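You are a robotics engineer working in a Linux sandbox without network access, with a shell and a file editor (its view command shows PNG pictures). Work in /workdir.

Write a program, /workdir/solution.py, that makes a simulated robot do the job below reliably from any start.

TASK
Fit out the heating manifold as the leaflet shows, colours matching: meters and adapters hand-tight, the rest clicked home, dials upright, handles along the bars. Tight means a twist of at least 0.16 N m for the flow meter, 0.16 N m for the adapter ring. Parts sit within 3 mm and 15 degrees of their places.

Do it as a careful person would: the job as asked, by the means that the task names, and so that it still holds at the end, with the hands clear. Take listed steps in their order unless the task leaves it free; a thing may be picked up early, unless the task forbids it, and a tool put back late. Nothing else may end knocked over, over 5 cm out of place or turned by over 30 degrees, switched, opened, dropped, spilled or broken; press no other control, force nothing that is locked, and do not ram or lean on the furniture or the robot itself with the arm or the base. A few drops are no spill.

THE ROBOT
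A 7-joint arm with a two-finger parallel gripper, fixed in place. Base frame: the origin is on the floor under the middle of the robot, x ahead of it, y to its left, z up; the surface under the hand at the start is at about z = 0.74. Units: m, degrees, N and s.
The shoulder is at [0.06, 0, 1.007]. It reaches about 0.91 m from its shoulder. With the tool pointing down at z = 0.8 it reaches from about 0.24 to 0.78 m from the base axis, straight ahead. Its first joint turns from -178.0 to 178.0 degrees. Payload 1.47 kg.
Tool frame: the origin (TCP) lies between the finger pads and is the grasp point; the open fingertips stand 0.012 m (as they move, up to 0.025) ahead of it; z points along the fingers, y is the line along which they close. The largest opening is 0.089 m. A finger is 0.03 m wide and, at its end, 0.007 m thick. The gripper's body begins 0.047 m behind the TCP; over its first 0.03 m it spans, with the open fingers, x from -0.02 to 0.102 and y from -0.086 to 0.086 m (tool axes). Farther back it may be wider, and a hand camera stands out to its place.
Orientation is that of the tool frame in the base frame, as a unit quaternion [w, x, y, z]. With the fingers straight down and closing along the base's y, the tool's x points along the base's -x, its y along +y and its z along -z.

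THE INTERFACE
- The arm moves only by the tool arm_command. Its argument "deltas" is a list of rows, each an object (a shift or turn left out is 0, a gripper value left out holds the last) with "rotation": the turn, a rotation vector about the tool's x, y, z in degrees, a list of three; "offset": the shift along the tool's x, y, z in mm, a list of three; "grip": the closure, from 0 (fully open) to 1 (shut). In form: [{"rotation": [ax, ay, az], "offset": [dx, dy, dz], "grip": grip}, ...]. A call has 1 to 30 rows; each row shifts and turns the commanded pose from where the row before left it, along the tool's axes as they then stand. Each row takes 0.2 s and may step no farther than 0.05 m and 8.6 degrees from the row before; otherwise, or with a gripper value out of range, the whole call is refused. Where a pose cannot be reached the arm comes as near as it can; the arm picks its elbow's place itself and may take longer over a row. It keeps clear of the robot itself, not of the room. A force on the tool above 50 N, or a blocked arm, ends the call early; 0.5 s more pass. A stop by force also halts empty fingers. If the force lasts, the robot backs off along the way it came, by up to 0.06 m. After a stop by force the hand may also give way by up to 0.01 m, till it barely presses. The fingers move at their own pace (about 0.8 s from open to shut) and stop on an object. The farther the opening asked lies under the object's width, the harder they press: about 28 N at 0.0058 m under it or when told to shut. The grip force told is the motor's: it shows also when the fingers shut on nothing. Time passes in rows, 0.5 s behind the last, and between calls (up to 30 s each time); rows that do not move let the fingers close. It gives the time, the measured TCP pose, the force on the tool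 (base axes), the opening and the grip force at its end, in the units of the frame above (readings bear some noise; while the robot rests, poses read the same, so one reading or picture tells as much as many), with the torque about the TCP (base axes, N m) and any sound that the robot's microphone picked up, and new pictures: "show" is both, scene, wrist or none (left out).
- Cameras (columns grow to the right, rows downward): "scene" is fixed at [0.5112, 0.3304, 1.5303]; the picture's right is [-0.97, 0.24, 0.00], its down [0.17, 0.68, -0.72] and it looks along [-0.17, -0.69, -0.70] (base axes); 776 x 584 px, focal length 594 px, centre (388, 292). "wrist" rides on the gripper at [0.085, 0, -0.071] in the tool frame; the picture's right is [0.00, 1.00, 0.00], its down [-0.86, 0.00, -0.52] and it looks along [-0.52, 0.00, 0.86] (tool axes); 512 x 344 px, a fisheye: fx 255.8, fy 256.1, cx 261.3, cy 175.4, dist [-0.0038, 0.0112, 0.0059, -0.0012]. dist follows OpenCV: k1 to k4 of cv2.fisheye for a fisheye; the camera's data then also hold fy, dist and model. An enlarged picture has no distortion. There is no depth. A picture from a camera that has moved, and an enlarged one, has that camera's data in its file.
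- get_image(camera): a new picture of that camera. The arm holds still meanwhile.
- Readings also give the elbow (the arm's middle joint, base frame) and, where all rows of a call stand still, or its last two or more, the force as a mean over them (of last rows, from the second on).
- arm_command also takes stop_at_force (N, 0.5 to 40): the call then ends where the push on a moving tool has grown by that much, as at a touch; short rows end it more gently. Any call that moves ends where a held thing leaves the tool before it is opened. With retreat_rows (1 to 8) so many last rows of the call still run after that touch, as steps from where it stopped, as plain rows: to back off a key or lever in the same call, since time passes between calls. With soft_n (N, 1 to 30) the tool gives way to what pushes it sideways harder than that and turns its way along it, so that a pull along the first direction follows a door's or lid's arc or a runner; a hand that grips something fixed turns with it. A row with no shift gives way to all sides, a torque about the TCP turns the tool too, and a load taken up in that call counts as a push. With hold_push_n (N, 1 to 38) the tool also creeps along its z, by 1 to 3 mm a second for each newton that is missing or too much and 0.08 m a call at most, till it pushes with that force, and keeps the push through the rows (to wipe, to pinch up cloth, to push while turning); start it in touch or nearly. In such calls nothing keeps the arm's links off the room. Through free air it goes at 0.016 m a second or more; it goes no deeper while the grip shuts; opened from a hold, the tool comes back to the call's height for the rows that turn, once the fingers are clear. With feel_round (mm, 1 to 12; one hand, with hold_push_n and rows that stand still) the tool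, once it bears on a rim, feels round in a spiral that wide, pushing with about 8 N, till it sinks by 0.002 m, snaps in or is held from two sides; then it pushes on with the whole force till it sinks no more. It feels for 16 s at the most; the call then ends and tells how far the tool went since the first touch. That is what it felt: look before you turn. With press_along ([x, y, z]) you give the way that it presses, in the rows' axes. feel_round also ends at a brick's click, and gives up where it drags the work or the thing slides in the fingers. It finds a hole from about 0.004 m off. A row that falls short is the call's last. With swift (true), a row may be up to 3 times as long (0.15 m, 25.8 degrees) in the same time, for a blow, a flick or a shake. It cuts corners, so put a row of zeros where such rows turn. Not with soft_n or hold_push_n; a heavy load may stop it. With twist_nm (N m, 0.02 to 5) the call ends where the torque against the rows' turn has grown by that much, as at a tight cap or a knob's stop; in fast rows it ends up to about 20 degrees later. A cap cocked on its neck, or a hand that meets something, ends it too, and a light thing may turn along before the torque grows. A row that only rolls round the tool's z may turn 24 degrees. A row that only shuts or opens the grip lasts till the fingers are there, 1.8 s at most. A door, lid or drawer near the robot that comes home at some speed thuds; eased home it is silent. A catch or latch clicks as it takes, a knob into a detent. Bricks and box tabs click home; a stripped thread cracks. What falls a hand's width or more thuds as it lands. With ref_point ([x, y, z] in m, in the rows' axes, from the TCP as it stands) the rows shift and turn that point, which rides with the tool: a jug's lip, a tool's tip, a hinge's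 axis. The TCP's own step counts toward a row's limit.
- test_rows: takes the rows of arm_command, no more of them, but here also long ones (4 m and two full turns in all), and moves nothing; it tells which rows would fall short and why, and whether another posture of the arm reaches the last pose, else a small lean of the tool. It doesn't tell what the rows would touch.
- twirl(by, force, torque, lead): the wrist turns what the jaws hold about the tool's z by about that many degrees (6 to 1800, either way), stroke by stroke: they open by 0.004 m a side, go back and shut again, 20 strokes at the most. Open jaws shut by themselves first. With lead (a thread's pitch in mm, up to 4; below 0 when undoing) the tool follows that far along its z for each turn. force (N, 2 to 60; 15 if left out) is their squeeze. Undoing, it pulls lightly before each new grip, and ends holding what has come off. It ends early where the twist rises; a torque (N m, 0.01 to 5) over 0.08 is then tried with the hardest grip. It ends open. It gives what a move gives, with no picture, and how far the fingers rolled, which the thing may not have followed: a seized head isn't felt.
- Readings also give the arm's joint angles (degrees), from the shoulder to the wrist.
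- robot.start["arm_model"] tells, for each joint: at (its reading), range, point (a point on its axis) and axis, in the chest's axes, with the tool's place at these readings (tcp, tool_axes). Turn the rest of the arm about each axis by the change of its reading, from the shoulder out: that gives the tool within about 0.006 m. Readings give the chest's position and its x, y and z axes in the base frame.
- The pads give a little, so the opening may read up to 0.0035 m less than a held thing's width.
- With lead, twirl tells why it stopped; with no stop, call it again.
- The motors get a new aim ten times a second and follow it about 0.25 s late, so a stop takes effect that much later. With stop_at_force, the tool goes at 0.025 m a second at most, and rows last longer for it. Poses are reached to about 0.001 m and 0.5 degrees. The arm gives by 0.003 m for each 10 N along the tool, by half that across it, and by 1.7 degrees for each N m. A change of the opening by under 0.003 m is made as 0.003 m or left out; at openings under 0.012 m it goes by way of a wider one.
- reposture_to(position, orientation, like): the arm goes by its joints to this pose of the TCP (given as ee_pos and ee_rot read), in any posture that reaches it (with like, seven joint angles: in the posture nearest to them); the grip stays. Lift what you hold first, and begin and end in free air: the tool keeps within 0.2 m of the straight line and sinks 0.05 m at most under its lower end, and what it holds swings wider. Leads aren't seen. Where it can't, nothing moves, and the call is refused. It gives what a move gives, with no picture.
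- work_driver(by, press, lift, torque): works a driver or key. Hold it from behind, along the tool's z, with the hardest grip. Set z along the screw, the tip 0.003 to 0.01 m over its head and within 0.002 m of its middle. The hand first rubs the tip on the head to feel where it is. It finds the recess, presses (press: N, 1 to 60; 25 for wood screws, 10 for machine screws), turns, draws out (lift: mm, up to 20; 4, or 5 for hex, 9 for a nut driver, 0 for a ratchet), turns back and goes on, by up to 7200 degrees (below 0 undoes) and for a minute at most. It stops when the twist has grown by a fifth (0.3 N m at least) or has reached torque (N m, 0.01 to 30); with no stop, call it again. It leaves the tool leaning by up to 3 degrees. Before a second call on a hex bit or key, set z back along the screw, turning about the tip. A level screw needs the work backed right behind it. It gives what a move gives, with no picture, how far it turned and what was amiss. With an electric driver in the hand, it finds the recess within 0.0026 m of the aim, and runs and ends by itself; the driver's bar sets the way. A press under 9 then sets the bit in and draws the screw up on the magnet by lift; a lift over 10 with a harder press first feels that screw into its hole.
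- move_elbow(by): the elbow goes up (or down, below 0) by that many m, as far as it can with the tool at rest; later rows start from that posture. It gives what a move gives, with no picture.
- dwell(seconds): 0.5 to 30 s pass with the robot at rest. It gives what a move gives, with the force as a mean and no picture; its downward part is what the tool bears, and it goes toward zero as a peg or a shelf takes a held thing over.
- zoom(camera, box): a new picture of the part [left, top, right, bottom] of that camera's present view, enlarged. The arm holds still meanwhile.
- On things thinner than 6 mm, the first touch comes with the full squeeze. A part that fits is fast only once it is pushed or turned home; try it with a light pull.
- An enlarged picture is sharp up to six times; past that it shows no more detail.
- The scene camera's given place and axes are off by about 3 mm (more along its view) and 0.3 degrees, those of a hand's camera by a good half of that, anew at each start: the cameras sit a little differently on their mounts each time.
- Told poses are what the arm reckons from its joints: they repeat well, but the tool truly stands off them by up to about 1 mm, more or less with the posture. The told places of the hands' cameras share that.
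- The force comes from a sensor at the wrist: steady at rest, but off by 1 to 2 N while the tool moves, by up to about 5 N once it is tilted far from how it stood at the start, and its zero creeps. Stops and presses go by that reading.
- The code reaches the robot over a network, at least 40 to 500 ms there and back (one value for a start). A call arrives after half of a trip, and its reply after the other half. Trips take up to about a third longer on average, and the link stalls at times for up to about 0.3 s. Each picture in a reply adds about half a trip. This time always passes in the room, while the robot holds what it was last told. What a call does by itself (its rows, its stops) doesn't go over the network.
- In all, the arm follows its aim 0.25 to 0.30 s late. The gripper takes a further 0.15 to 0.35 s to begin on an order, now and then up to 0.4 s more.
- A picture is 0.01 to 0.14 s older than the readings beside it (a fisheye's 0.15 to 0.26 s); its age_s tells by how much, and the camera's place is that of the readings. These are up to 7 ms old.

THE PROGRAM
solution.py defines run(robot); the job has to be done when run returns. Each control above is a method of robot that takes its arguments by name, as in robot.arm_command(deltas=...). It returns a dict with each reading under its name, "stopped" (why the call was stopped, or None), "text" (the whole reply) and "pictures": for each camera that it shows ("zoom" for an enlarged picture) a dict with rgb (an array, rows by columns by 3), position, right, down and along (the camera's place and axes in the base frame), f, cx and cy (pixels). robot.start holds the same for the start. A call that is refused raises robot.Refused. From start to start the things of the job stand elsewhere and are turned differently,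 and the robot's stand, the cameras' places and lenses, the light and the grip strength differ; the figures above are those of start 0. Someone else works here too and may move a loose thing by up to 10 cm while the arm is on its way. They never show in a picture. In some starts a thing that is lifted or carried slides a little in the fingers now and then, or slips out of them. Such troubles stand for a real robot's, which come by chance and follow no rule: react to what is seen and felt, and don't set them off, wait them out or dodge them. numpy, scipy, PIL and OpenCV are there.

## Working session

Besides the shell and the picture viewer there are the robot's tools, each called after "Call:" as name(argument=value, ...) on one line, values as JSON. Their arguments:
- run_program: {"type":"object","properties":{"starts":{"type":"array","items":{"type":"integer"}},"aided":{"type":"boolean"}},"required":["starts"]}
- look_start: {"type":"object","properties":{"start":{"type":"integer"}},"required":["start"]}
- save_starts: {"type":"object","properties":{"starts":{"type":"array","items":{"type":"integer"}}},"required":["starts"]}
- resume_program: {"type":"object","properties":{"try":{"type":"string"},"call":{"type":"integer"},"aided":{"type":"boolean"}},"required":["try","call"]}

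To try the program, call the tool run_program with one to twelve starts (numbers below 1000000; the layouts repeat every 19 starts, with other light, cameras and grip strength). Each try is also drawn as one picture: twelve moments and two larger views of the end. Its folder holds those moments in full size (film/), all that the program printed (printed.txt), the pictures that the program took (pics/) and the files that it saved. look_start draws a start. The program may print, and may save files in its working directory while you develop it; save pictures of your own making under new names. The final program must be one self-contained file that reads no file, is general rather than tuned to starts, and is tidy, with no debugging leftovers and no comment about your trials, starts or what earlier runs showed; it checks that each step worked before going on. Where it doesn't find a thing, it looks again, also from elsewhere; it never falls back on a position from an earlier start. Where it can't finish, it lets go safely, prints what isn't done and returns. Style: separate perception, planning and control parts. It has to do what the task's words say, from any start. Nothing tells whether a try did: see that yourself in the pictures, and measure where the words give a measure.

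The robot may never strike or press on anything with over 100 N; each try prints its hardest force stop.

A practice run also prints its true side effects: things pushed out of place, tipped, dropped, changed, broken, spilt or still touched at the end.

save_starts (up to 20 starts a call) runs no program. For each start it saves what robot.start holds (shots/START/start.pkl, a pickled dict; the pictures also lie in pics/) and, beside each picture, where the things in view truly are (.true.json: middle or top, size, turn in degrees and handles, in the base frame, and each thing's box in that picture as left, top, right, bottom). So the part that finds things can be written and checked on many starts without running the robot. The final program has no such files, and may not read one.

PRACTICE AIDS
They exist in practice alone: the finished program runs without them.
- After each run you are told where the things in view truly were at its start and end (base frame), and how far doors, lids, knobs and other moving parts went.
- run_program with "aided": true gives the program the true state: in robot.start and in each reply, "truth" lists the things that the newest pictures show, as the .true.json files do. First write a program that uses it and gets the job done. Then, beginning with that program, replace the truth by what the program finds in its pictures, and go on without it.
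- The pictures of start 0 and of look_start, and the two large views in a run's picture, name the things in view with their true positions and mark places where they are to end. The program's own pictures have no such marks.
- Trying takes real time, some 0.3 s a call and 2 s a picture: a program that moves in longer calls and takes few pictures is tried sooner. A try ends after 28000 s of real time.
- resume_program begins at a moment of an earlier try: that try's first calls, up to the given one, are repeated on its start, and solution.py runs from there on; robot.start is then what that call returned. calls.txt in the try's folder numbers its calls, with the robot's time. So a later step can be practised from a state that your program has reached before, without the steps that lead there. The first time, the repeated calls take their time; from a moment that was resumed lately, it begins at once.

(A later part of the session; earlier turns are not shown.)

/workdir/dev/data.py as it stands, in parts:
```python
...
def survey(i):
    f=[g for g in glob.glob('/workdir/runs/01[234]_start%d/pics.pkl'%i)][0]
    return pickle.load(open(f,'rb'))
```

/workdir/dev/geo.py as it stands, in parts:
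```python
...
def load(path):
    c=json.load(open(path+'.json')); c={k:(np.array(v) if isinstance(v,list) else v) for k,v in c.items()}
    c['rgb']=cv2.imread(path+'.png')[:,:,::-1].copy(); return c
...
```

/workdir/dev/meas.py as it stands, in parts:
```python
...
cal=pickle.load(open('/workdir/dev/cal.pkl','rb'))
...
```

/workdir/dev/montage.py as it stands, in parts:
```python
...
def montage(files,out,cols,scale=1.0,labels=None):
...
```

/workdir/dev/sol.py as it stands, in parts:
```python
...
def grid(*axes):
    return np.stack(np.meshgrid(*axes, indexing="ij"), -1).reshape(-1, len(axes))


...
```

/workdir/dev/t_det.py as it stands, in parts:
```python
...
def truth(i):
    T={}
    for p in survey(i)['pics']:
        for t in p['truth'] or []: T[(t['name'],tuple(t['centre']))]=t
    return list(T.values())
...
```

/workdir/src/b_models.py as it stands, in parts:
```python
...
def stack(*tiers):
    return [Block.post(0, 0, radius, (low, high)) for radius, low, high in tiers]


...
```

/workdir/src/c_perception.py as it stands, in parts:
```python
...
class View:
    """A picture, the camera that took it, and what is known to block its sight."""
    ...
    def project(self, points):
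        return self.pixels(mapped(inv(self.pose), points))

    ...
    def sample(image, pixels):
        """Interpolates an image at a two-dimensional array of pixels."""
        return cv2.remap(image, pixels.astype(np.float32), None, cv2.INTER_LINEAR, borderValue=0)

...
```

```bash
cd /workdir; cat src/c_perception.py
```

```text
# =============================================================================
# Perception
# =============================================================================

class View:
    """A picture, the camera that took it, and what is known to block its sight."""

    def __init__(self, picture, mount=np.eye(4), grey=None, screens=()):
        self.rgb = np.asarray(picture["rgb"], np.float32)
        self.told = np.eye(4)
        axes = np.array([picture["right"], picture["down"], picture["along"]], float).T
        self.told[:3, :3] = Rotation.from_matrix(axes).as_matrix()
        self.told[:3, 3] = 1000 * np.asarray(picture["position"])
        self.pose = self.told @ mount
        self.focal = np.array([picture["f"], picture.get("fy") or picture["f"]])
        self.centre = np.array([picture["cx"], picture["cy"]]) - 0.5
        self.fisheye = picture.get("dist")
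        self.screens = list(screens)
        self.grey = np.median(self.rgb[::4, ::4].reshape(-1, 3), 0) if grey is None else grey

    @property
    def eye(self):
        return self.pose[:3, 3]

    def bent(self, angle):
        return angle * np.polyval([*self.fisheye[::-1], 1], angle ** 2)

    def pixels(self, local):
        """Where points given in the camera's frame show."""
        if self.fisheye is None:
            return self.centre + self.focal * local[..., :2] / np.maximum(local[..., 2:], 1e-3)
        off = norm(local[..., :2], axis=-1, keepdims=True) + 1e-9
        return self.centre + self.focal * local[..., :2] / off * self.bent(np.arctan2(off, local[..., 2:]))

    def project(self, points):
        return self.pixels(mapped(inv(self.pose), points))

    def on_level(self, pixels, height):
        """The points at that height which the pixels look at."""
        flat = (pixels - self.centre) / self.focal
        ahead = np.ones_like(flat[..., :1])
        if self.fisheye is not None:
            angles = np.linspace(0, 1.5, 200)
            angle = np.interp(norm(flat, axis=-1, keepdims=True), self.bent(angles), angles)
            flat, ahead = unit(flat) * np.sin(angle), np.cos(angle)
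        rays = np.concatenate([flat, ahead], -1) @ self.pose[:3, :3].T
        return self.eye + rays * (height - self.eye[2]) / np.minimum(rays[..., 2:], -0.02)

    def contains(self, pixels, margin=2):
        return ((pixels > margin) & (pixels < np.array(self.rgb.shape[1::-1]) - 1 - margin)).all(-1)

    @staticmethod
    def sample(image, pixels):
        """Interpolates an image at a two-dimensional array of pixels."""
        return cv2.remap(image, pixels.astype(np.float32), None, cv2.INTER_LINEAR, borderValue=0)

    @cached_property
    def balanced(self):
        """The picture with the table's grey at 1."""
        return cv2.GaussianBlur((self.rgb + 2) / (self.grey + 2).astype(np.float32), (0, 0), 0.6)

    @cached_property
    def colours(self):
        """For each of COLOURS, how much each pixel looks like it, from 0 to 1."""
        hue, saturation, value = cv2.split(cv2.cvtColor(self.balanced, cv2.COLOR_RGB2HSV))
        lit = ramp(value, 0.15, 0.25)

        def tint(middle, width, least):
            return ramp(np.abs(wrap(hue - middle)), width + 5, width) * ramp(saturation, least - 0.1, least + 0.1) * lit

        pixel = (self.eye[2] - TABLE) / self.focal[0]
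        small = cv2.resize(np.clip(100 * value, 60, 135).astype(np.uint8), None, fx=pixel / 5, fy=pixel / 5, interpolation=cv2.INTER_AREA)
        ground = cv2.resize(cv2.medianBlur(small, 21), value.shape[::-1]).astype(np.float32) / 100
        plain = ramp(saturation, 0.35, 0.22)
        ridge = value / cv2.GaussianBlur(value, (0, 0), 2.5 / pixel)
        return np.stack([tint(0, 10, 0.42), tint(25, 7, 0.55), tint(45, 8, 0.48), tint(132, 25, 0.35),
                         tint(220, 15, 0.42), tint(272, 18, 0.35), plain * ramp(value / ground, 1.0, 1.2),
                         ramp(saturation, 0.5, 0.35) * ramp(value / ground, 0.85, 0.65), plain * ramp(ridge, 0.95, 1.15)]).astype(np.float32)


def colour_match(view, evidence, shape, poses, most=400):
    """For each pose, the seen area (mm2) of the shape that the evidence speaks for less that
    which it speaks against, and the whole area that faces the camera."""
    points, normals, areas, colours = (column[:most] for column in shape.skin)
    areas = areas * max(1, len(shape.skin[0]) / most)
    local = inv(view.pose) @ poses
    seen = mapped(local, points)
    facing = areas * np.maximum(0, -(normals @ local[:, :3, :3].swapaxes(1, 2) * unit(seen)).sum(-1))
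    pixels = view.pixels(seen)
    votes = np.zeros(facing.shape)
    for colour in np.unique(colours):
        votes[:, colours == colour] = view.sample(evidence[colour], pixels[:, colours == colour])
    return (votes * facing).sum(1), facing.sum(1)


def climb(score, pose, pivot, strides, rounds=4):
    """Moves a pose uphill on `score` in ever smaller strides."""
    strides = np.array(strides, float)
    moves = grid(*[(0, -1, 1) if stride else (0,) for stride in strides])
    place = np.zeros(6)
    for _ in range(rounds):
        for _ in range(8):
            best = np.argmax(score(nudged(pose, place + moves * strides, pivot)))
            place += moves[best] * strides
            if best == 0:
                break
        strides /= 2
    return nudged(pose, place, pivot)


def nearest_edges(view, pixels, normals, gate):
    """For each pixel, the way along its normal to a strong, near edge, and that edge's strength."""
    steps = np.arange(-2 * gate - 1.5, 2 * gate + 1.6, 0.5)
    profile = view.sample(view.balanced, pixels[:, None] + steps[:, None] * normals[:, None])
    level = (profile[:, 2:] + profile[:, :-2]).mean(-1) / 2 + 0.4
    slope = norm(profile[:, 2:] - profile[:, :-2], axis=-1) / level
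    before, here, after = slope[:, :-2], slope[:, 1:-1], slope[:, 2:]
    places = steps[2:-2] + 0.25 * (before - after) / np.minimum(before - 2 * here + after, -1e-6)
    peaks = np.where((here >= before) & (here > after), here, 0)
    best = (np.sqrt(peaks) * np.exp(-0.5 * (steps[2:-2] / gate) ** 2)).argmax(1)[:, None]
    return np.take_along_axis(places, best, 1)[:, 0], np.take_along_axis(peaks, best, 1)[:, 0]


def fit_edges(views, shape, relative, spread, gates=(1.2, 0.8, 0.6, 0.4, 0.4), start=None):
    """Finds the unknowns for which the shape's edges lie on those in the views.

    relative(unknowns, view) is the shape's pose in that camera's frame, and `spread` says how far
    from zero each unknown is expected. Returns them and the share of the edges that were found.
    """
    spread = np.maximum(np.asarray(spread, float), 1e-4)
    unknowns = np.zeros(len(spread)) if start is None else np.array(start, float)
    found = 0.0
    for gate in gates:
        rows, misses, weights = [], [], []
        for view in views:
            local = relative(unknowns, view)
            points, directions = shape.edges(inv(local)[:3, 3])
            shown = view.contains(view.pixels(mapped(local, points)), 4)
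            for screen in view.screens:
                shown &= ~screen.hides(mapped(view.pose @ local, points), view.eye)
            points, directions = points[shown], directions[shown]
            if len(points) < 10:
                continue
            pixels = view.pixels(mapped(local, points))
            normals = unit(view.pixels(mapped(local, points + 0.05 * directions)) - pixels)[:, ::-1] * [1, -1]
            scale = view.focal[0] / np.median(norm(mapped(local, points), axis=1))
            miss, strength = nearest_edges(view, pixels, normals, max(1.0, gate * scale))
            slopes = [((view.pixels(mapped(relative(unknowns + 0.01 * axis, view), points)) - pixels) * normals).sum(1) / 0.01
                      for axis in np.eye(len(spread))]
            noise = max(0.5, 0.15 * scale)
            rows.append(np.array(slopes).T / noise)
            misses.append(miss / noise)
            weights.append(ramp(strength, 0.02, 0.12))
        if not rows:
            break
        rows, misses, weights = np.concatenate(rows), np.concatenate(misses), np.concatenate(weights)
        step = np.zeros(len(spread))
        for _ in range(4):
            trust = 0.1 * weights / (1 + ((misses - rows @ step) * 0.4 / gate) ** 2)
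            step = np.linalg.solve(rows.T * trust @ rows + np.diag(spread ** -2), rows.T * trust @ misses - unknowns / spread ** 2)
        unknowns += step
        found = np.mean((weights > 0.2) & (np.abs(misses - rows @ step) < 2))
    return unknowns, found


def spot_manifold(view):
    """The manifold's rough pose from any view of the bench, and how well it fits, up to about 1."""
    cell = 4.0
    xs, ys = np.arange(-300, 1100, cell), np.arange(-1000, 1000, cell)

    def plan_view(image, height):
        return view.sample(image, view.project(grid(xs, ys, [TABLE + height])).reshape(len(xs), len(ys), 2))

    def stencil(inside, outside):
        return (inside / inside.sum() - outside / outside.sum()).astype(np.float32)

    hue, saturation, _ = cv2.split(cv2.cvtColor(view.balanced, cv2.COLOR_RGB2HSV))
    wood = plan_view((ramp(saturation, 0.1, 0.35) * (np.abs(hue - 38) < 18)).astype(np.float32), 12)
    brass = (ramp(saturation, 0.55, 0.68) * (np.abs(hue - 43) < 14)).astype(np.float32)
    bosses = [(plan_view(brass, BAR_TOP[FLOW] + 8), PORTS + (VENT_PORT,), FLOW),
              (plan_view(brass, BAR_TOP[RETURN] + 9), PORTS, RETURN)]
    span = np.arange(-64, 65) * cell
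    best = (-1.0, None)
    for heading in range(0, 360, 3):
        x, y, _ = mapped(turn(z=-heading), grid(span, span, [0])).T.reshape(3, len(span), len(span))
        off = np.maximum(np.abs(x + 17) - 183, np.abs(y) - 83)
        score = cv2.filter2D(wood, -1, stencil(off < 0, (off > 5) & (off < 30)), borderType=cv2.BORDER_CONSTANT)
        for image, places, bar in bosses:
            off = np.min([np.hypot(x - place, y - bar) for place in places], 0)
            score += 0.4 * cv2.filter2D(image, -1, stencil(off < 12, (off > 18) & (off < 28)), borderType=cv2.BORDER_CONSTANT)
        i, j = np.unravel_index(score.argmax(), score.shape)
        if score[i, j] > best[0]:
            best = (score[i, j], shift(xs[i], ys[j], TABLE) @ turn(z=heading))
    return best[1], best[0]


def calibrate(views, rough):
    """Fits the manifold's pose and the hand camera's true seat on its mount to close views.

    Returns both and the share of the manifold's edges that were found."""
    spread = np.array([20, 20, 0.6, 0, 0, 5, 4, 4, 5, 0.25, 0.25, 0.25]) + 1e-4

    def relative(unknowns, view):
        return inv(view.told @ motion(unknowns[6:])) @ rough @ motion(unknowns[:6])

    bosses = np.array([lathe.origin + lathe.corners[:, 1].max() * UP for lathe in MANIFOLD.lathes])
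    sightings = []
    for view in views:
        hue, saturation, _ = cv2.split(cv2.cvtColor(view.balanced, cv2.COLOR_RGB2HSV))
        evidence = {COLOURS.index("brass"): 2 * (ramp(saturation, 0.4, 0.6) * ramp(np.abs(hue - 46), 12, 7)).astype(np.float32) - 1}

        def score(poses):
            return colour_match(view, evidence, MANIFOLD, poses, 900)[0]

        tries = rough @ motion(grid(np.arange(-18, 19, 3), np.arange(-18, 19, 3), [-5, 5], [0], [0], [-2, 0, 2]))
        seen = tries[score(tries).argmax()]
        seen = climb(score, seen, seen, [2, 2, 4, 0, 0, 1], 3)
        pixels = view.project(mapped(seen, bosses))
        sightings.append((view, pixels, view.contains(pixels)))

    def misses(unknowns):
        return np.concatenate([(view.pixels(mapped(relative(unknowns, view), bosses)) - pixels)[shown].ravel()
                               for view, pixels, shown in sightings] + [unknowns / spread])

    start = least_squares(misses, np.zeros(12), x_scale=spread, loss="soft_l1").x
    unknowns, found = fit_edges(views, MANIFOLD, relative, spread, (1.0, 0.8, 0.6, 0.5, 0.4, 0.4), start)
    return rough @ motion(unknowns[:6]), motion(unknowns[6:]), found


def find_leaflet(view, manifold):
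    """The leaflet's pose, found by the brown plan of the manifold on it, or None."""
    hue, saturation, _ = cv2.split(cv2.cvtColor(view.balanced, cv2.COLOR_RGB2HSV))
    brown = (ramp(saturation, 0.2, 0.4) * ramp(np.abs(hue - 37), 16, 10)).astype(np.float32)
    points = PLAN_PANEL.pose[:3, 3] + grid(np.arange(-94, 95, 6), np.arange(-42, 43, 4), [0])
    off = PLAN_PANEL.distance(points)
    weights = (off < 0.5) / (off < 0.5).sum() - (off > 0.5) / (off > 0.5).sum()
    lean = turn(x=LEAFLET_LEAN)

    def score(stands):
        return view.sample(brown, view.project(mapped(stands @ lean, points))) @ weights

    stands = manifold @ motion(grid(np.arange(-150, 151, 15), np.arange(150, 351, 10), [0], [0], [0], np.arange(-24, 25, 8)))
    stand = stands[score(stands).argmax()]
    stand = climb(score, stand, stand @ shift(x=100), [6, 6, 0, 0, 0, 3])
    if score(stand[None])[0] < 0.3:
        return None
    steps, _ = fit_edges([view], Shape([], [SHEET, PLAN_PANEL]), lambda steps, view: inv(view.pose) @ stand @ motion(steps) @ lean,
                         [10, 10, 0, 0, 0, 3], (6, 4, 3, 2, 2))
    return stand @ motion(steps) @ lean


def read_actuator_order(view, leaflet):
    """The actuators' colours on the leaflet's plan, from the valve end on, or None."""
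    ring = mapped(turn(z=np.arange(0, 360, 15)), [6.0, 0, 0])
    pixels = view.project(mapped(leaflet, np.array([ring + [x, y, 0] for x, y in PLAN_VALVES])))
    shares = {colour: view.sample(view.colours[COLOURS.index(colour)], pixels).mean(1) for colour in ACTUATORS}
    order = max(itertools.permutations(ACTUATORS), key=lambda order: sum(shares[c][i] for i, c in enumerate(order)))
    return order if sum(shares[colour][i] > 0.4 for i, colour in enumerate(order)) >= 2 else None


class PartFinder:
    """Finds loose parts in one view by matching their models to its colours."""
    CELL = 5.0

    def __init__(self, view, manifold):
        self.view = view
        height, width = view.rgb.shape[:2]
        coarse = grid(np.arange(1.5, height, 4), np.arange(1.5, width, 4))[:, ::-1]
        ground = view.on_level(coarse, TABLE + 8)

        def mask(covered, margin):
            covered = cv2.dilate(covered.reshape(-1, (width + 2) // 4).astype(np.uint8), np.ones((margin, margin), np.uint8))
            return 1 - cv2.resize(covered, (width, height), interpolation=cv2.INTER_NEAREST).astype(np.float32)

        hidden = (BENCH.at(manifold).distance(ground) > 0) | (view.rgb[1::4, 1::4].max(2).ravel()[:len(ground)] < 4)
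        for screen in view.screens:
            hidden |= screen.grown(1.5).hides(ground, view.eye)
        floor = view.on_level(coarse, TABLE + 0.5)
        wooden = np.any([block.at(manifold).grown(2).hides(floor, view.eye) for block in WOODWORK], 0)
        self.open, bare = mask(hidden, 2), mask(wooden, 2)
        self.evidence = (2 * view.colours - 1) * self.open
        for colour in ("brass", "orange", "dark"):
            layer = self.evidence[COLOURS.index(colour)]
            layer *= np.where(layer > 0, bare, 1)

    def score(self, kind, poses, most=400):
        return colour_match(self.view, self.evidence, kind.shape, poses, most)[0]

    def shown(self, part):
        """The area of the part that nothing known hides, and its share of the whole."""
        area, whole = colour_match(self.view, [self.open] * len(COLOURS), part.kind.shape, part.pose[None])
        return area[0], area[0] / whole[0]

    def seeds(self, kind):
        """Places on the table over which the kind's colour shows."""
        blur = 6 * self.view.focal[0] / (self.view.eye[2] - TABLE)
        marked = cv2.GaussianBlur(np.maximum(self.evidence[COLOURS.index(kind.colour)], 0), (0, 0), blur) > 0.2
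        pixels = np.argwhere(marked[::2, ::2])[:, ::-1] * 2.0
        places = self.view.on_level(pixels, TABLE + kind.anchor)[:, :2]
        return np.unique(np.round(places / self.CELL), axis=0) * self.CELL

    def guesses(self, kind):
        """Parts of this kind that might lie in the view, with the area that speaks for each."""
        places = self.seeds(kind)
        for lean in kind.rests if len(places) else ():
            headings = np.arange(0, 360, 18) if 0 < lean < 180 or kind.shape.blocks else np.zeros(1)
            turned = turn(z=headings) @ kind.resting(lean)
            poses = shift(places[:, 0], places[:, 1], TABLE)[:, None] @ turned
            scores = np.concatenate([self.score(kind, some.reshape(-1, 4, 4), 70)
                                     for some in np.array_split(poses, len(poses) // 200 + 1)]).reshape(poses.shape[:2])
            for _ in range(6):
                place, heading = np.unravel_index(scores.argmax(), scores.shape)
                if scores[place, heading] < 40:
                    break
                scores[norm(places - places[place], axis=1) < 24] = 0
                pose = climb(lambda poses: self.score(kind, poses), poses[place, heading], shift(*places[place], TABLE),
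                             [2.5, 2.5, 0, 0, 0, 8 * (len(headings) > 1)], 3)
                yield Part(kind, pose), self.score(kind, pose[None], 1200)[0]

    def parts(self):
        """The parts that explain the most of the view without lying in each other."""
        guesses = []
        for part, area in itertools.chain.from_iterable(self.guesses(kind) for kind in KINDS):
            shown, share = self.shown(part)
            part.match = area / max(shown, 1)
            if share > 0.5 and part.match > 0.3:
                guesses.append((area * part.match ** 0.5, part))
        found = []
        for _, part in sorted(guesses, key=lambda guess: -guess[0]):
            if not any(overlap(part, other) for other in found):
                found.append(part)
        return found


def overlap(one, other):
    """Whether two parts would have to lie in each other."""
    if norm(one.middle - other.middle) > 70:
        return False
    points = mapped(one.pose, np.concatenate([block.grown(-3).surface(5) for block in one.kind.hull if block.half.min() > 4]))
    return min(block.distance(points).min() for block in other.obstacles()) < -2
```

```bash
cd /workdir; cat dev/t_det.py; cat dev/lib0.py; cat dev/survey.py dev/data.py dev/build.py dev/am.py dev/t_cal.py dev/meas.py dev/montage.py
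```

```text
import sys; sys.path.insert(0,'/workdir/dev')
from meas import *
import json
def truth(i):
    T={}
    for p in survey(i)['pics']:
        for t in p['truth'] or []: T[(t['name'],tuple(t['centre']))]=t
    return list(T.values())
def screens(p,M,m,L):
    tool=View(p).told@inv(LENS)
    return [b.at(tool) for b in finger_blocks(p['width']*1000)+HAND_BODY[:1]]+[b.at(M) for b in PIPEWORK]+([SHEET.at(L).grown(6)] if L is not None else [])
if __name__=='__main__':
  out=[]
  for i in map(int,sys.argv[1:]):
    P=survey(i)['pics']; M,m,g=cal[i]; T=truth(i)
    L=find_leaflet(View(P[8],m,g,screens(P[8],M,m,None)[:13]),M)
    print(i,len(T),'leaflet',steps_of(inv(M)@L@turn(x=-60))[[0,1,5]],read_actuator_order(View(P[8],m,g),L),read_actuator_order(View(P[9],m,g),L))
    for k in range(2,8):
        t=time.time(); v=View(P[k],m,g,screens(P[k],M,m,L)); F=PartFinder(v,M); parts=F.parts(); msg=[]; E=[];Q=[]
        for p in parts:
            n=p.kind.name.replace(' handle',' valve handle'); c=[(norm(np.array(t['centre'])*1000-p.middle),t) for t in T if t['name']==n]
            d,tt=min(c,key=lambda a:a[0]) if c else (99,None)
            if d>5 or abs(lean_of(p.pose)-tt['tilt'])>20: msg.append('%s d%.0f lean%.0f m%.2f sh%.2f @%s'%(p.kind.name,d,lean_of(p.pose),p.match,F.shown(p)[1],v.project(p.middle).astype(int)))
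            else: E.append(d); Q.append((round(p.match,2),p.kind.name))
        for tt in T:
            kind=[q for q in KINDS if q.name==tt['name'].replace(' valve','')]
            if not kind: continue
            c=np.array(tt['centre'])*1000; pp=Part(kind[0],shift(c[0],c[1],TABLE)@kind[0].resting(0))
            if F.shown(pp)[1]>0.9 and not any(norm(p.middle-c)<15 for p in parts): msg.append('MISS %s @%s'%(tt['name'],v.project(c).astype(int)))
        print('  ',k,len(parts),'%.1fs'%(time.time()-t),'err %.1f'%np.mean(E),min(Q),msg)
        im=None
        for p in parts: im=overlay(v,p.kind.shape,p.pose,1.3,im)
        if k==2: im=overlay(v,Shape([],[SHEET,PLAN_PANEL]),L,1.3,im)
        im=(im*(0.5+0.5*cv2.resize(F.open,im.shape[1::-1]))[...,None]).astype(np.uint8); out.append(im)
  montage([out[k] for k in (0,2,4,1,3,5)],'view/m.png',3)
import time, pickle, os
import numpy as np
from scipy.spatial.transform import Rotation as Rot
np.set_printoptions(precision=4, suppress=True, linewidth=200)
def q2R(q): return Rot.from_quat([q[1],q[2],q[3],q[0]]).as_matrix()
def R2q(R):
    q=Rot.from_matrix(R).as_quat(); return [float(q[3]),float(q[0]),float(q[1]),float(q[2])]
def unit(v): v=np.asarray(v,float); return v/np.linalg.norm(v)
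def down(yaw,tilt=0.0):
    """tool x heading yaw; tilt>0 swings fingers toward +x"""
    c,s=np.cos(np.radians(yaw)),np.sin(np.radians(yaw))
    R=np.array([[c,s,0],[s,-c,0],[0,0,-1.0]])
    return R@Rot.from_euler('y',tilt,degrees=True).as_matrix()
CAM=np.array([0.085,0,-0.071]); CAMDIR=unit([-0.5165,0,0.8563])
class A:
    def __init__(s,robot):
        s.robot=robot; s.r=robot.start; s.log=[]; s.pics=[]
    def took(s,r):
        if 'ee_pos' in r: s.r=r
        for k,p in r.get('pictures',{}).items():
            s.pics.append(dict(p,kind=k,ee_pos=s.r['ee_pos'],ee_rot=s.r['ee_rot'],q=s.r['joint angles'],truth=r.get('truth'),width=s.r['width']))
        return r
    @property
    def p(s): return np.array(s.r['ee_pos'])
    @property
    def R(s): return q2R(s.r['ee_rot'])
    def rows(s,p,R,step=0.04,turn=8.0,grip=None):
        p0,R0=s.p,s.R
        rv=Rot.from_matrix(R0.T@R).as_rotvec()
        n=int(max(1,np.ceil(np.linalg.norm(p-p0)/step),np.ceil(np.degrees(np.linalg.norm(rv))/turn)))
        out=[];Rc=R0
        for i in range(n):
            row={'offset':[float(x) for x in Rc.T@(p-p0)/n*1000],'rotation':[float(x) for x in np.degrees(rv)/n]}
            if grip is not None: row['grip']=grip
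            out.append(row); Rc=Rc@Rot.from_rotvec(rv/n).as_matrix()
        return out
    def go(s,p,R=None,step=0.04,turn=8.0,grip=None,**kw):
        p=np.array(p,float); R=s.R if R is None else R
        rows=s.rows(p,R,step,turn,grip)
        while rows:
            r=s.took(s.robot.arm_command(deltas=rows[:30],**kw)); rows=rows[30:]
            if r['stopped']: break
        return r
    def cmd(s,rows,**kw): return s.took(s.robot.arm_command(deltas=rows,**kw))
    def grip(s,w): return s.cmd([{'grip':float(np.clip(1-w/0.089,0,1))}])
    def repo(s,p,R,like=None):
        kw={} if like is None else {'like':[float(x) for x in like]}
        return s.took(s.robot.reposture_to(position=[float(x) for x in p],orientation=R2q(R),**kw))
    def img(s,c='wrist'): return s.took(s.robot.get_image(camera=c))
    def zoom(s,c,box): return s.took(s.robot.zoom(camera=c,box=[int(b) for b in box]))
    def zoom_at(s,c,P,z):
        if c=='scene':
            k=s.robot.start['pictures']['scene'] if 'scene' in s.robot.start.get('pictures',{}) else s.img('scene')['pictures']['scene']
            d=np.array(P)-k['position']; u=k['cx']+k['f']*(d@k['right'])/(d@k['along']); v=k['cy']+k['f']*(d@k['down'])/(d@k['along']); W,H=776,584
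        else:
            d=s.R.T@(np.array(P)-s.p)-CAM; x=d[1]; y=d@np.array([-0.8563,0,-0.5165]); zz=d@CAMDIR
            r=np.hypot(x,y)+1e-9; th=np.arctan2(r,zz); u=261.3+255.8*th*x/r; v=175.4+256.1*th*y/r; W,H=512,344
        u=np.clip(u,W/z/2,W-W/z/2); v=np.clip(v,H/z/2,H-H/z/2)
        return s.zoom(c,[u-W/z/2,v-H/z/2,u+W/z/2,v+H/z/2])
    def say(s,tag=''):
        r=s.r; print(tag,'t',r['time'],'p',r['ee_pos'],'F',r['wrist_force'],'M',r['moment'],'w',r['width'],r['finger_force'],'q',r['joint angles'],'stop',r['stopped'])
    def save(s): pickle.dump(s.pics,open('pics.pkl','wb'))

class Kin:
    def __init__(s,start):
        m=start['arm_model']; C=np.array(start['chest axes']).T; c=np.array(start['chest position'])
        s.at=np.radians(m['at']); s.rng=np.radians(m['range'])
        s.pt=np.array(m['point'])@C.T+c; s.ax=np.array(m['axis'])@C.T; s.ax/=np.linalg.norm(s.ax,axis=1)[:,None]
        s.tcp=C@np.array(m['tcp'])+c; s.R0=C@np.array(m['tool_axes']).T
    def fk(s,q):
        R=np.eye(3); t=np.zeros(3); P=[];Ax=[]
        for i in range(7):
            P.append(R@s.pt[i]+t); Ax.append(R@s.ax[i])
            Ri=Rot.from_rotvec(s.ax[i]*(q[i]-s.at[i])).as_matrix()
            t=t+R@(s.pt[i]-Ri@s.pt[i]); R=R@Ri
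        return R@s.tcp+t,R@s.R0,np.array(P),np.array(Ax)
    def ik(s,p,R,q0=None):
        best=None
        az=np.arctan2(p[1],p[0]-0.06)
        seeds=[q0] if q0 is not None else [np.array([az,0,0,1.6,j5,1.2,j7]) for j5 in (0,-1.2,1.2) for j7 in (0,-2,2)]
        for q in seeds:
            q=np.array(q,float)
            for it in range(60):
                pp,RR,P,Ax=s.fk(q)
                e=np.r_[p-pp,0.3*Rot.from_matrix(R@RR.T).as_rotvec()]
                if np.linalg.norm(e)<1e-4: break
                J=np.vstack([np.cross(Ax,pp-P).T,0.3*Ax.T]); W=np.diag([1,1,0.1,1,1,1,1.])
                dq=W@J.T@np.linalg.solve(J@W@J.T+1e-4*np.eye(6),e); dq*=min(1,0.4/np.abs(dq).max())
                q=np.clip(q+dq,s.rng[:,0]+0.03,s.rng[:,1]-0.03)
            if np.linalg.norm(e)<1e-3:
                c=abs(q[2])+0.3*abs(q[4])+0.1*abs(q[6])
                if best is None or c<best[0]: best=(c,q)
        return None if best is None else np.degrees(best[1])
def jump(a,kin,p,R):
    q=kin.ik(np.array(p,float),R)
    if q is None: print('no ik',p); return None
    t=a.r['time']
    try: r=a.repo(p,R,q)
    except a.robot.Refused as e: print('refused',e); return None
    print('jump dt %.1f'%(a.r['time']-t),'dq',np.round(np.array(a.r['joint angles'])-q,1),'q',np.round(q),'err',np.round((a.p-p)*1000,1),r['stopped'])
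    return r
MM=Rot.from_euler('z',-134.92,degrees=True).as_matrix(); MO=np.array([0.39807,-0.44094,0.74])
def Wd(*p): return MO+MM@np.array(p)/1000
def tip(w): return 0.059098+0.061-0.15+np.sqrt(0.0549**2-(w/2-0.009)**2)
def brief(r):
    L=[l for l in r['text'].split('\n') if not l.startswith(('chest','elbow','joint','ee_rot'))]
    print('   ',' | '.join(L))
def tr(r,name,near):
    T=[t for t in r.get('truth',[]) if t['name']==name]
    if T:
        t=min(T,key=lambda t:np.linalg.norm(np.array(t['centre'])-near)); print('   truth',name,np.round((np.array(t['centre'])-MO)@MM*1000,1),t['yaw'],t['tilt'],t['centre'])
import cv2
def proj(c,P):
    d=np.asarray(P)-c['position']; z=d@c['along']; return np.stack([c['cx']+c['f']*(d@c['right'])/z,c['cy']+c['f']*(d@c['down'])/z],-1)
def run(robot):
    a=A(robot); t0=time.time(); kin=Kin(robot.start)
    a.took(robot.start)
    (s,x,y,yaw),alt,ref=find(cam(robot.start['pictures']['scene']))
    M=Rot.from_euler('z',yaw,degrees=True).as_matrix(); O=np.array([x,y,0.74])
    W=lambda *p: O+M@np.array(p)/1000
    def fly(p,R):
        if jump(a,kin,p,R) is None: a.go(p,R)
    def view(C,h,tilt):
        R=down(yaw+90+h,tilt); fly(W(*C)-R@CAM,R)
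    for X in (-330,0,330):
        view((X,30,430),0,31); a.img(); a.zoom('wrist',[133,40,389,296])
    view((30,70,330),0,70); a.img(); a.zoom_at('wrist',W(30,290,70),2); a.zoom_at('wrist',W(110,270,50),4)
    for h in (-150,-90,0,90):
        fly(W(-20,0,200),down(yaw+90+h)); a.zoom_at('wrist',W(-10,0,80),2)
    view((-60,20,270),0,31); a.zoom_at('wrist',W(-60,0,80),2)
    pickle.dump(dict(pics=a.pics,coarse=(x,y,yaw)),open('pics.pkl','wb')); print('real',time.time()-t0,t0,a.r['time'])
import glob,pickle,numpy as np
def survey(i):
    f=[g for g in glob.glob('/workdir/runs/01[234]_start%d/pics.pkl'%i)][0]
    return pickle.load(open(f,'rb'))
import glob,sys
def source(): return ''.join(open(f).read() for f in sorted(glob.glob('/workdir/src/*.py'))).rstrip()+'\n'
open('/workdir/dev/sol.py','w').write(source())
if __name__=='__main__':
    open('/workdir/solution.py','w').write(source()+''.join('\n\n'+open(f).read() for f in sys.argv[1:]))
AM= {'at': [-77.49, 7.49, -1.42, 86.94, 0.19, 85.56, 101.04], 'range': [[-175.0, 175.0], [-116.0, 118.0], [-175.0, 175.0], [-3.0, 181.0], [-175.0, 175.0], [-95.0, 178.0], [-175.0, 175.0]], 'point': [[0.06, 0.0, 0.0], [0.06, 0.0, 0.0], [0.0683, -0.0373, 0.2905], [0.0783, -0.0884, 0.2837], [0.1454, -0.4293, 0.3345], [0.1454, -0.4293, 0.3345], [0.16, -0.5039, 0.2375]], 'axis': [[0.0, 0.0, 1.0], [0.9762, 0.2167, 0.0], [0.0282, -0.1273, 0.9915], [0.9813, 0.1926, -0.0032], [0.1918, -0.9784, -0.0773], [0.9813, 0.1924, 0.0001], [0.0001, -0.0001, -1.0]], 'slides': [False, False, False, False, False, False, False], 'tcp': [0.16, -0.5039, 0.0877], 'tool_axes': [[-1.0, -0.0008, -0.0001], [-0.0008, 1.0, -0.0001], [0.0001, -0.0001, -1.0]]}
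import sys,time; sys.path.insert(0,'/workdir/dev')
import build
from sol import *; from data import *; from montage import montage
np.set_printoptions(precision=2,suppress=True,linewidth=200)
def overlay(v,shape,pose,k=1.5,im=None):
    if im is None: im=cv2.resize(v.rgb.astype(np.uint8)[:,:,::-1],None,fx=k,fy=k,interpolation=cv2.INTER_CUBIC)
    p,_=shape.edges(mapped(inv(pose),v.eye))
    for u in (v.project(mapped(pose,p))+0.5)*k-0.5:
        if 0<u[0]<im.shape[1]-1 and 0<u[1]<im.shape[0]-1: im[int(round(u[1])),int(round(u[0]))]=(255,0,255)
    return im
if __name__=='__main__':
    cal={}
    for i in range(19):
        S=survey(i); P=S['pics']; t=time.time()
        rough,sc=spot_manifold(View(P[0])); t1=time.time()-t
        grey=np.median([View(P[k]).grey for k in (3,7)],0)
        V=[View(p,grey=grey) for p in P[11:16]]
        M,mount,found=calibrate(V,rough); t2=time.time()-t-t1
        M2,m2,f2=calibrate([V[k] for k in (0,2,4)],rough); M3,m3,f3=calibrate([V[k] for k in (1,3)],rough)
        print(i,round(sc,2),steps_of(inv(rough)@M)[[0,1,2,5]],steps_of(mount),round(found,2),'|',steps_of(inv(M2)@M3)[[0,1,2,5]],steps_of(inv(m2)@m3)[:3],round(t1,1),round(t2,1))
        cal[i]=(M,mount,grey)
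        if i==1: montage([overlay(View(p,mount),MANIFOLD,M,1.3) for p in P[11:16]],'view/m.png',3)
    pickle.dump(cal,open('dev/cal.pkl','wb'))
import sys; sys.path.insert(0,'/workdir/dev')
from t_cal import *
cal=pickle.load(open('/workdir/dev/cal.pkl','rb'))
def orth(v,F,ur,vr,res):
    u=np.arange(ur[0],ur[1],res); w=np.arange(vr[1],vr[0],-res)
    P=mapped(F,grid(w,u,[0])[:,[1,0,2]]); px=v.project(P).reshape(len(w),len(u),2)
    im=v.sample(v.rgb,px); im[~v.contains(px)]=np.nan; return im
def ruled(im,ur,vr,res,g):
    im=np.nan_to_num(im).clip(0,255).astype(np.uint8)[:,:,::-1].copy(); ov=im.copy()
    for x in range(int(np.ceil(ur[0]/g))*g,int(ur[1]),g):
        k=int(round((x-ur[0])/res)); cv2.line(ov,(k,0),(k,9999),(255,255,0),1)
        if x%(2*g)==0:
            for o in (im,ov): cv2.putText(o,str(x),(k+2,12),0,0.42,(0,0,0),1)
    for y in range(int(np.ceil(vr[0]/g))*g,int(vr[1]),g):
        k=int(round((vr[1]-y)/res)); cv2.line(ov,(0,k),(9999,k),(255,255,0),1)
        if y%(2*g)==0:
            for o in (im,ov): cv2.putText(o,str(y),(2,k-2),0,0.42,(0,0,0),1)
    return cv2.addWeighted(im,0.72,ov,0.28,0)
import sys, cv2, numpy as np
def montage(files,out,cols,scale=1.0,labels=None):
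    ims=[cv2.imread(f) if isinstance(f,str) else f for f in files]
    ims=[cv2.resize(i,None,fx=scale,fy=scale,interpolation=cv2.INTER_AREA if scale<1 else cv2.INTER_CUBIC) for i in ims]
    h=max(i.shape[0] for i in ims); w=max(i.shape[1] for i in ims)
    rows=(len(ims)+cols-1)//cols
    M=np.zeros((rows*h,cols*w,3),np.uint8)
    for k,i in enumerate(ims):
        r,c=divmod(k,cols); M[r*h:r*h+i.shape[0],c*w:c*w+i.shape[1]]=i
        if labels: cv2.putText(M,str(labels[k]),(c*w+4,r*h+16),0,0.55,(0,255,255),2)
    cv2.imwrite(out,M)
if __name__=='__main__':
    montage(sys.argv[4:],sys.argv[1],int(sys.argv[2]),float(sys.argv[3]),labels=[f.split('/')[-1][:-4] if 'shots' not in f else f.split('/')[1] for f in sys.argv[4:]])
```

```bash
cd /workdir; ls shots/1 shots/1/pics; python3 -c "
import json,glob
f=glob.glob('shots/1/pics/*scene*.true.json')[0]
d=json.load(open(f))
print(json.dumps(d)[:3500])
"; cat dev/e8.py dev/e9.py
```

```text
shots/1:
pics
start.pkl

shots/1/pics:
000_scene.json
000_scene.png
000_scene.true.json
000_wrist.json
000_wrist.png
000_wrist.true.json
{"time_s": 0.0, "things": [{"name": "flow meter", "centre": [0.444, -0.11, 0.752], "size": [0.026, 0.026, 0.065], "yaw": 94.0, "tilt": 96, "foot_top_z": [0.734, 0.77], "box": [399, 236, 426, 259]}, {"name": "locking collar", "centre": [0.743, -0.343, 0.748], "size": [0.032, 0.032, 0.016], "yaw": 62.0, "tilt": 0, "foot_top_z": [0.74, 0.756], "box": [317, 135, 332, 150]}, {"name": "adapter ring", "centre": [0.592, -0.508, 0.749], "size": [0.041, 0.041, 0.019], "yaw": -122.0, "tilt": 0, "foot_top_z": [0.74, 0.759]}, {"name": "green actuator", "centre": [0.456, 0.036, 0.765], "size": [0.042, 0.042, 0.05], "yaw": -58.0, "tilt": 0, "foot_top_z": [0.74, 0.79], "box": [374, 284, 395, 313]}, {"name": "flow meter",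 "centre": [0.479, -0.502, 0.752], "size": [0.026, 0.026, 0.065], "yaw": -177.0, "tilt": 96, "foot_top_z": [0.733, 0.77]}, {"name": "locking collar", "centre": [0.79, -0.409, 0.748], "size": [0.032, 0.032, 0.016], "yaw": -137.0, "tilt": 0, "foot_top_z": [0.74, 0.756], "box": [310, 114, 324, 128]}, {"name": "adapter ring", "centre": [0.735, -0.124, 0.749], "size": [0.041, 0.041, 0.019], "yaw": -157.0, "tilt": 0, "foot_top_z": [0.74, 0.759], "box": [282, 200, 301, 219]}, {"name": "orange actuator", "centre": [0.523, 0.274, 0.765], "size": [0.042, 0.042, 0.05], "yaw": 25.0, "tilt": 0, "foot_top_z": [0.74, 0.79], "box": [294, 380, 320, 410]}, {"name": "flow meter", "centre": [0.485, -0.224, 0.752], "size": [0.026, 0.026, 0.065], "yaw": -156.0, "tilt": 96, "foot_top_z": [0.731, 0.773], "box": [404, 191, 416, 216]}, {"name": "locking collar", "centre": [0.357, -0.361, 0.748], "size": [0.032, 0.032, 0.016], "yaw": 161.0, "tilt": 0, "foot_top_z": [0.74, 0.756], "box": [472, 168, 487, 183]}, {"name": "adapter ring", "centre": [0.355, -0.155, 0.749], "size": [0.041, 0.041, 0.019], "yaw": -179.0, "tilt": 0, "foot_top_z": [0.74, 0.759], "box": [448, 234, 467, 253]}, {"name": "purple actuator", "centre": [0.417, 0.268, 0.765], "size": [0.042, 0.042, 0.05], "yaw": -90.0, "tilt": 0, "foot_top_z": [0.74, 0.79], "box": [351, 395, 375, 425]}, {"name": "air vent", "centre": [0.765, -0.301, 0.756], "size": [0.032, 0.032, 0.058], "yaw": -60.0, "tilt": 90, "foot_top_z": [0.739, 0.773], "box": [297, 142, 322, 158]}, {"name": "red thermometer", "centre": [0.762, 0.151, 0.756], "size": [0.038, 0.038, 0.032], "yaw": 133.0, "tilt": 0, "foot_top_z": [0.74, 0.772], "box": [211, 292, 231, 311]}, {"name": "red valve handle", "centre": [0.458, 0.438, 0.749], "size": [0.052, 0.02, 0.028], "yaw": 119.0,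 "tilt": 108, "foot_top_z": [0.735, 0.763], "box": [296, 482, 316, 515]}, {"name": "blue thermometer", "centre": [0.692, 0.299, 0.756], "size": [0.038, 0.038, 0.032], "yaw": 125.0, "tilt": 0, "foot_top_z": [0.74, 0.772], "box": [206, 367, 228, 389]}]}
def frame(z,y):
    z=unit(z); y=unit(y); return np.array([np.cross(y,z),y,z]).T
def run(robot):
    a=A(robot); t0=time.time(); Z=np.array([0,0,1.0])
    kin=Kin(dict(robot.start,arm_model=AM))
    def look(P,name,k=3): r=a.zoom_at('wrist',P,k); tr(r,name,P)
    def fly(P,R):
        if a.p[2]<0.97: a.go([*a.p[:2],0.98])
        if jump(a,kin,[P[0],P[1],0.98],R) is None: raise SystemExit
        a.go(P,R)
    for f in (18,26,34):
        r=a.cmd([{}]*6,hold_push_n=f,soft_n=3); brief(r); print([k for k in r])
    look(a.p,'red thermometer')
    brief(a.cmd([{}]*6,hold_push_n=1,soft_n=3))
    brief(a.cmd([{'offset':[0,0,-1]}]*4))
    a.grip(0.06); a.go(a.p+0.07*Z)
    R=down(-45); P=Wd(0,45,98+3)+Z*tip(0.032); fly(P+0.06*Z,R); a.go(P,R); brief(a.grip(0))
    for f in (6,12,18,26,34):
        r=a.cmd([{}]*5,hold_push_n=f,soft_n=3); brief(r)
    look(a.p,'locking collar')
    brief(a.cmd([{}]*6,hold_push_n=1,soft_n=3))
    brief(a.cmd([{'offset':[0,0,-1]}]*3))
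    a.grip(0.06); a.go(a.p+0.07*Z)
    R=down(-45); P=np.array([0.216,-0.391,0.74+0.002+tip(0.041)]); fly(P,R); a.grip(0)
    Q=Wd(0,-45,63)+[0,0,P[2]-0.74]; fly(Q+0.005*Z,R)
    brief(a.cmd([{}]*5,hold_push_n=8,feel_round=3)); print(a.p-Q); look(a.p,'adapter ring')
    a.save(); print('real',time.time()-t0)
def frame(z,y):
    z=unit(z); y=unit(y); return np.array([np.cross(y,z),y,z]).T
def run(robot):
    a=A(robot); t0=time.time(); Z=np.array([0,0,1.0])
    kin=Kin(dict(robot.start,arm_model=AM))
    def look(P,name,k=3): r=a.zoom_at('wrist',P,k); tr(r,name,P)
    def fly(P,R):
        if a.p[2]<0.97: a.go([*a.p[:2],0.98])
        if jump(a,kin,[P[0],P[1],0.98],R) is None: raise SystemExit
        a.go(P,R)
    def b(r,Q=0): print('  ',r['time'],np.round((a.p-Q)@MM*1000,1),r['wrist_force'],r['moment'],r['width'],r.get('heard'),r.get('the tool went since the first touch'),(r['stopped'] or '')[:50])
    def roll(deg,step=24,dz=0):
        n=int(np.ceil(abs(deg)/step)); return [{'rotation':[0,0,deg/n],'offset':[0,0,dz/n]}]*n
    def press(Q,name):
        b(a.cmd([{}]*5,hold_push_n=8,feel_round=3),Q); look(a.p,name)
        for f in (8,14,20,26,32,38):
            r=a.cmd([{}]*5,hold_push_n=f,soft_n=3); b(r,Q)
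            if r.get('heard'): break
        b(a.cmd([{}]*6,hold_push_n=1,soft_n=3),Q); look(a.p,name)
    op=1-0.05/0.089
    a.cmd([{'grip':op}]+[{'offset':[0,0,-40]}]*4); P=a.p-0.16*Z; jump(a,kin,a.p,down(-135)); a.go(P); a.cmd(roll(70))
    for i in range(14):
        a.cmd([{'grip':op}]+roll(-110)+[{},{'grip':1.0}])
        r=a.cmd(roll(110,24,0.46),twist_nm=0.1); b(r); print(r['joint angles'][6])
        if r['stopped']: break
    for i in range(8):
        r=a.cmd(roll(3)+[{},{}]); b(r)
    look(a.p,'adapter ring')
    a.grip(0.065); a.go(a.p+0.07*Z)
    R=down(0); P=np.array([0.463,-0.036,0.76+tip(0.042)]); fly(P,R); b(a.grip(0))
    R=down(-135); Q=Wd(0,-45,71)+[0,0,P[2]-0.74]; fly(Q+0.004*Z,R); press(Q,'orange actuator')
    a.grip(0.06); a.go(a.p+0.07*Z); look(Wd(0,-45,90),'orange actuator')
    R=down(-120); P=Wd(-112,-45,54+18)+Z*tip(0.038); fly(P,R); b(a.grip(0)); b(a.go(P+0.02*Z,step=0.002,stop_at_force=6))
    Q=Wd(-112,45,101.3+18)+Z*tip(0.038); fly(Q+0.004*Z,R); press(Q,'red thermometer')
    a.grip(0.06); a.go(a.p+0.07*Z); look(Wd(-112,45,110),'red thermometer')
    a.save(); print('real',time.time()-t0)
```

View /workdir/start0/pics/000_scene.png

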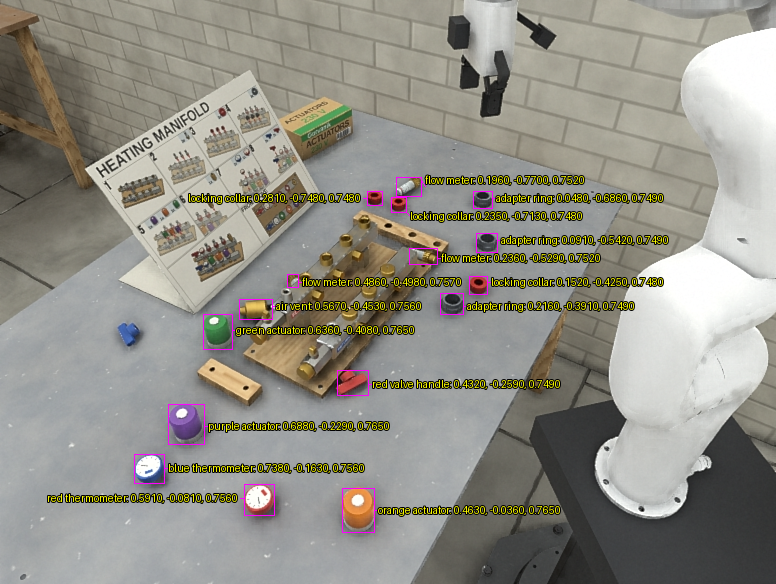

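```bash
cd /workdir; ls runs/004_start0/pics/*.png | wc -l; ls runs/004_start0/pics/*.png | tr '\n' ' '; python3 dev/montage.py view/m.png 6 0.55 $(ls runs/004_start0/pics/*zoom*.png | head -30)
```

```text
17
runs/004_start0/pics/000_scene.png runs/004_start0/pics/000_wrist.png runs/004_start0/pics/004_zoom.png runs/004_start0/pics/009_zoom.png runs/004_start0/pics/014_zoom.png runs/004_start0/pics/019_zoom.png runs/004_start0/pics/024_zoom.png runs/004_start0/pics/031_zoom.png runs/004_start0/pics/037_zoom.png runs/004_start0/pics/042_zoom.png runs/004_start0/pics/047_zoom.png runs/004_start0/pics/052_zoom.png runs/004_start0/pics/057_zoom.png runs/004_start0/pics/058_zoom.png runs/004_start0/pics/059_zoom.png runs/004_start0/pics/060_zoom.png runs/004_start0/pics/061_zoom.png 
```

View /workdir/view/m.png

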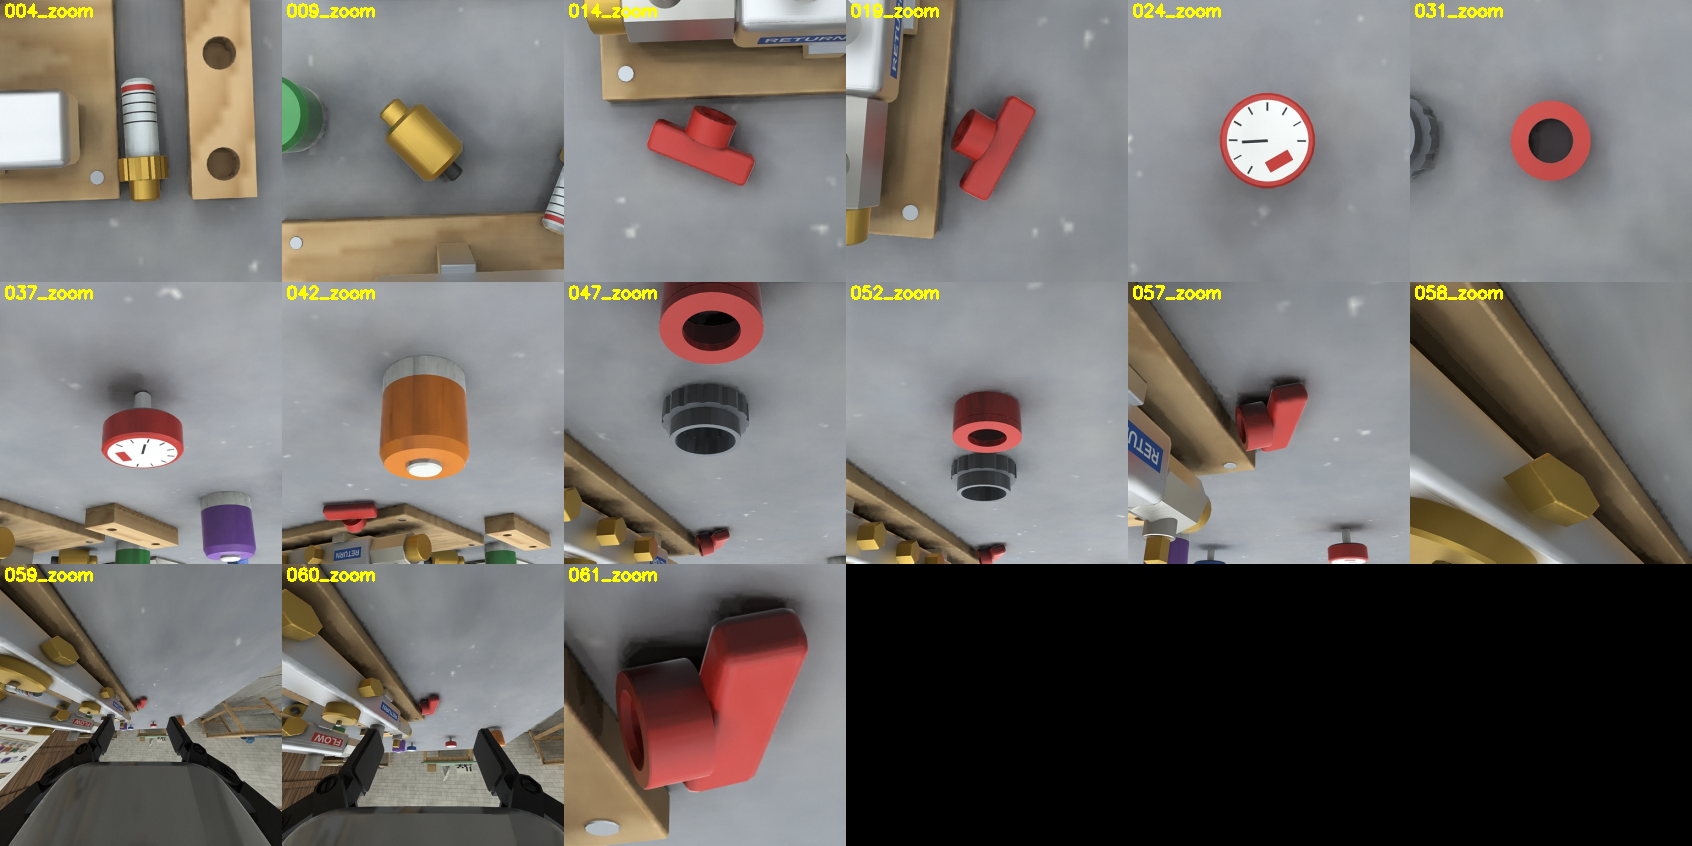

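```bash
cd /workdir; cat > dev/t_col.py <<'E'
import sys; sys.path.insert(0,'/workdir/dev')
from t_det import *
PAL=np.array([(0,0,255),(0,128,255),(0,220,220),(0,200,0),(255,80,0),(200,0,160),(255,255,255),(90,90,90),(255,255,0)],np.float32)
names=['adapter ring','red thermometer','blue thermometer','green actuator','purple actuator','orange actuator','flow meter','air vent','locking collar','blue valve handle']
out=[]
for i in map(int,sys.argv[1:]):
    P=survey(i)['pics']; M,m,g=cal[i]; T=truth(i); V=[View(P[k],m,g) for k in (3,5,7)]
    a=[];b=[]
    for n in names:
        best=min([(norm(v.project(np.array(t['centre'])*1000)-[256,200]),k,j) for j,t in enumerate(T) if t['name']==n for k,v in enumerate(V)] or [(0,0,0)])
        v=V[best[1]]; u=v.project(np.array(T[best[2]]['centre'])*1000)
        px=(u+grid(np.arange(-40,40,0.5),np.arange(-40,40,0.5))[:,::-1]).reshape(160,160,2)
        a.append(v.sample(v.rgb,px)[:,:,::-1].astype(np.uint8))
        c=np.stack([v.sample(c,px) for c in v.colours],-1); c[...,8]*=0.5
        b.append((c@PAL).clip(0,255).astype(np.uint8))
    out+=a+b
montage(out,'view/m.png',10)
E
python3 dev/t_col.py 1 4 9 13
```

```text
(no output)
```

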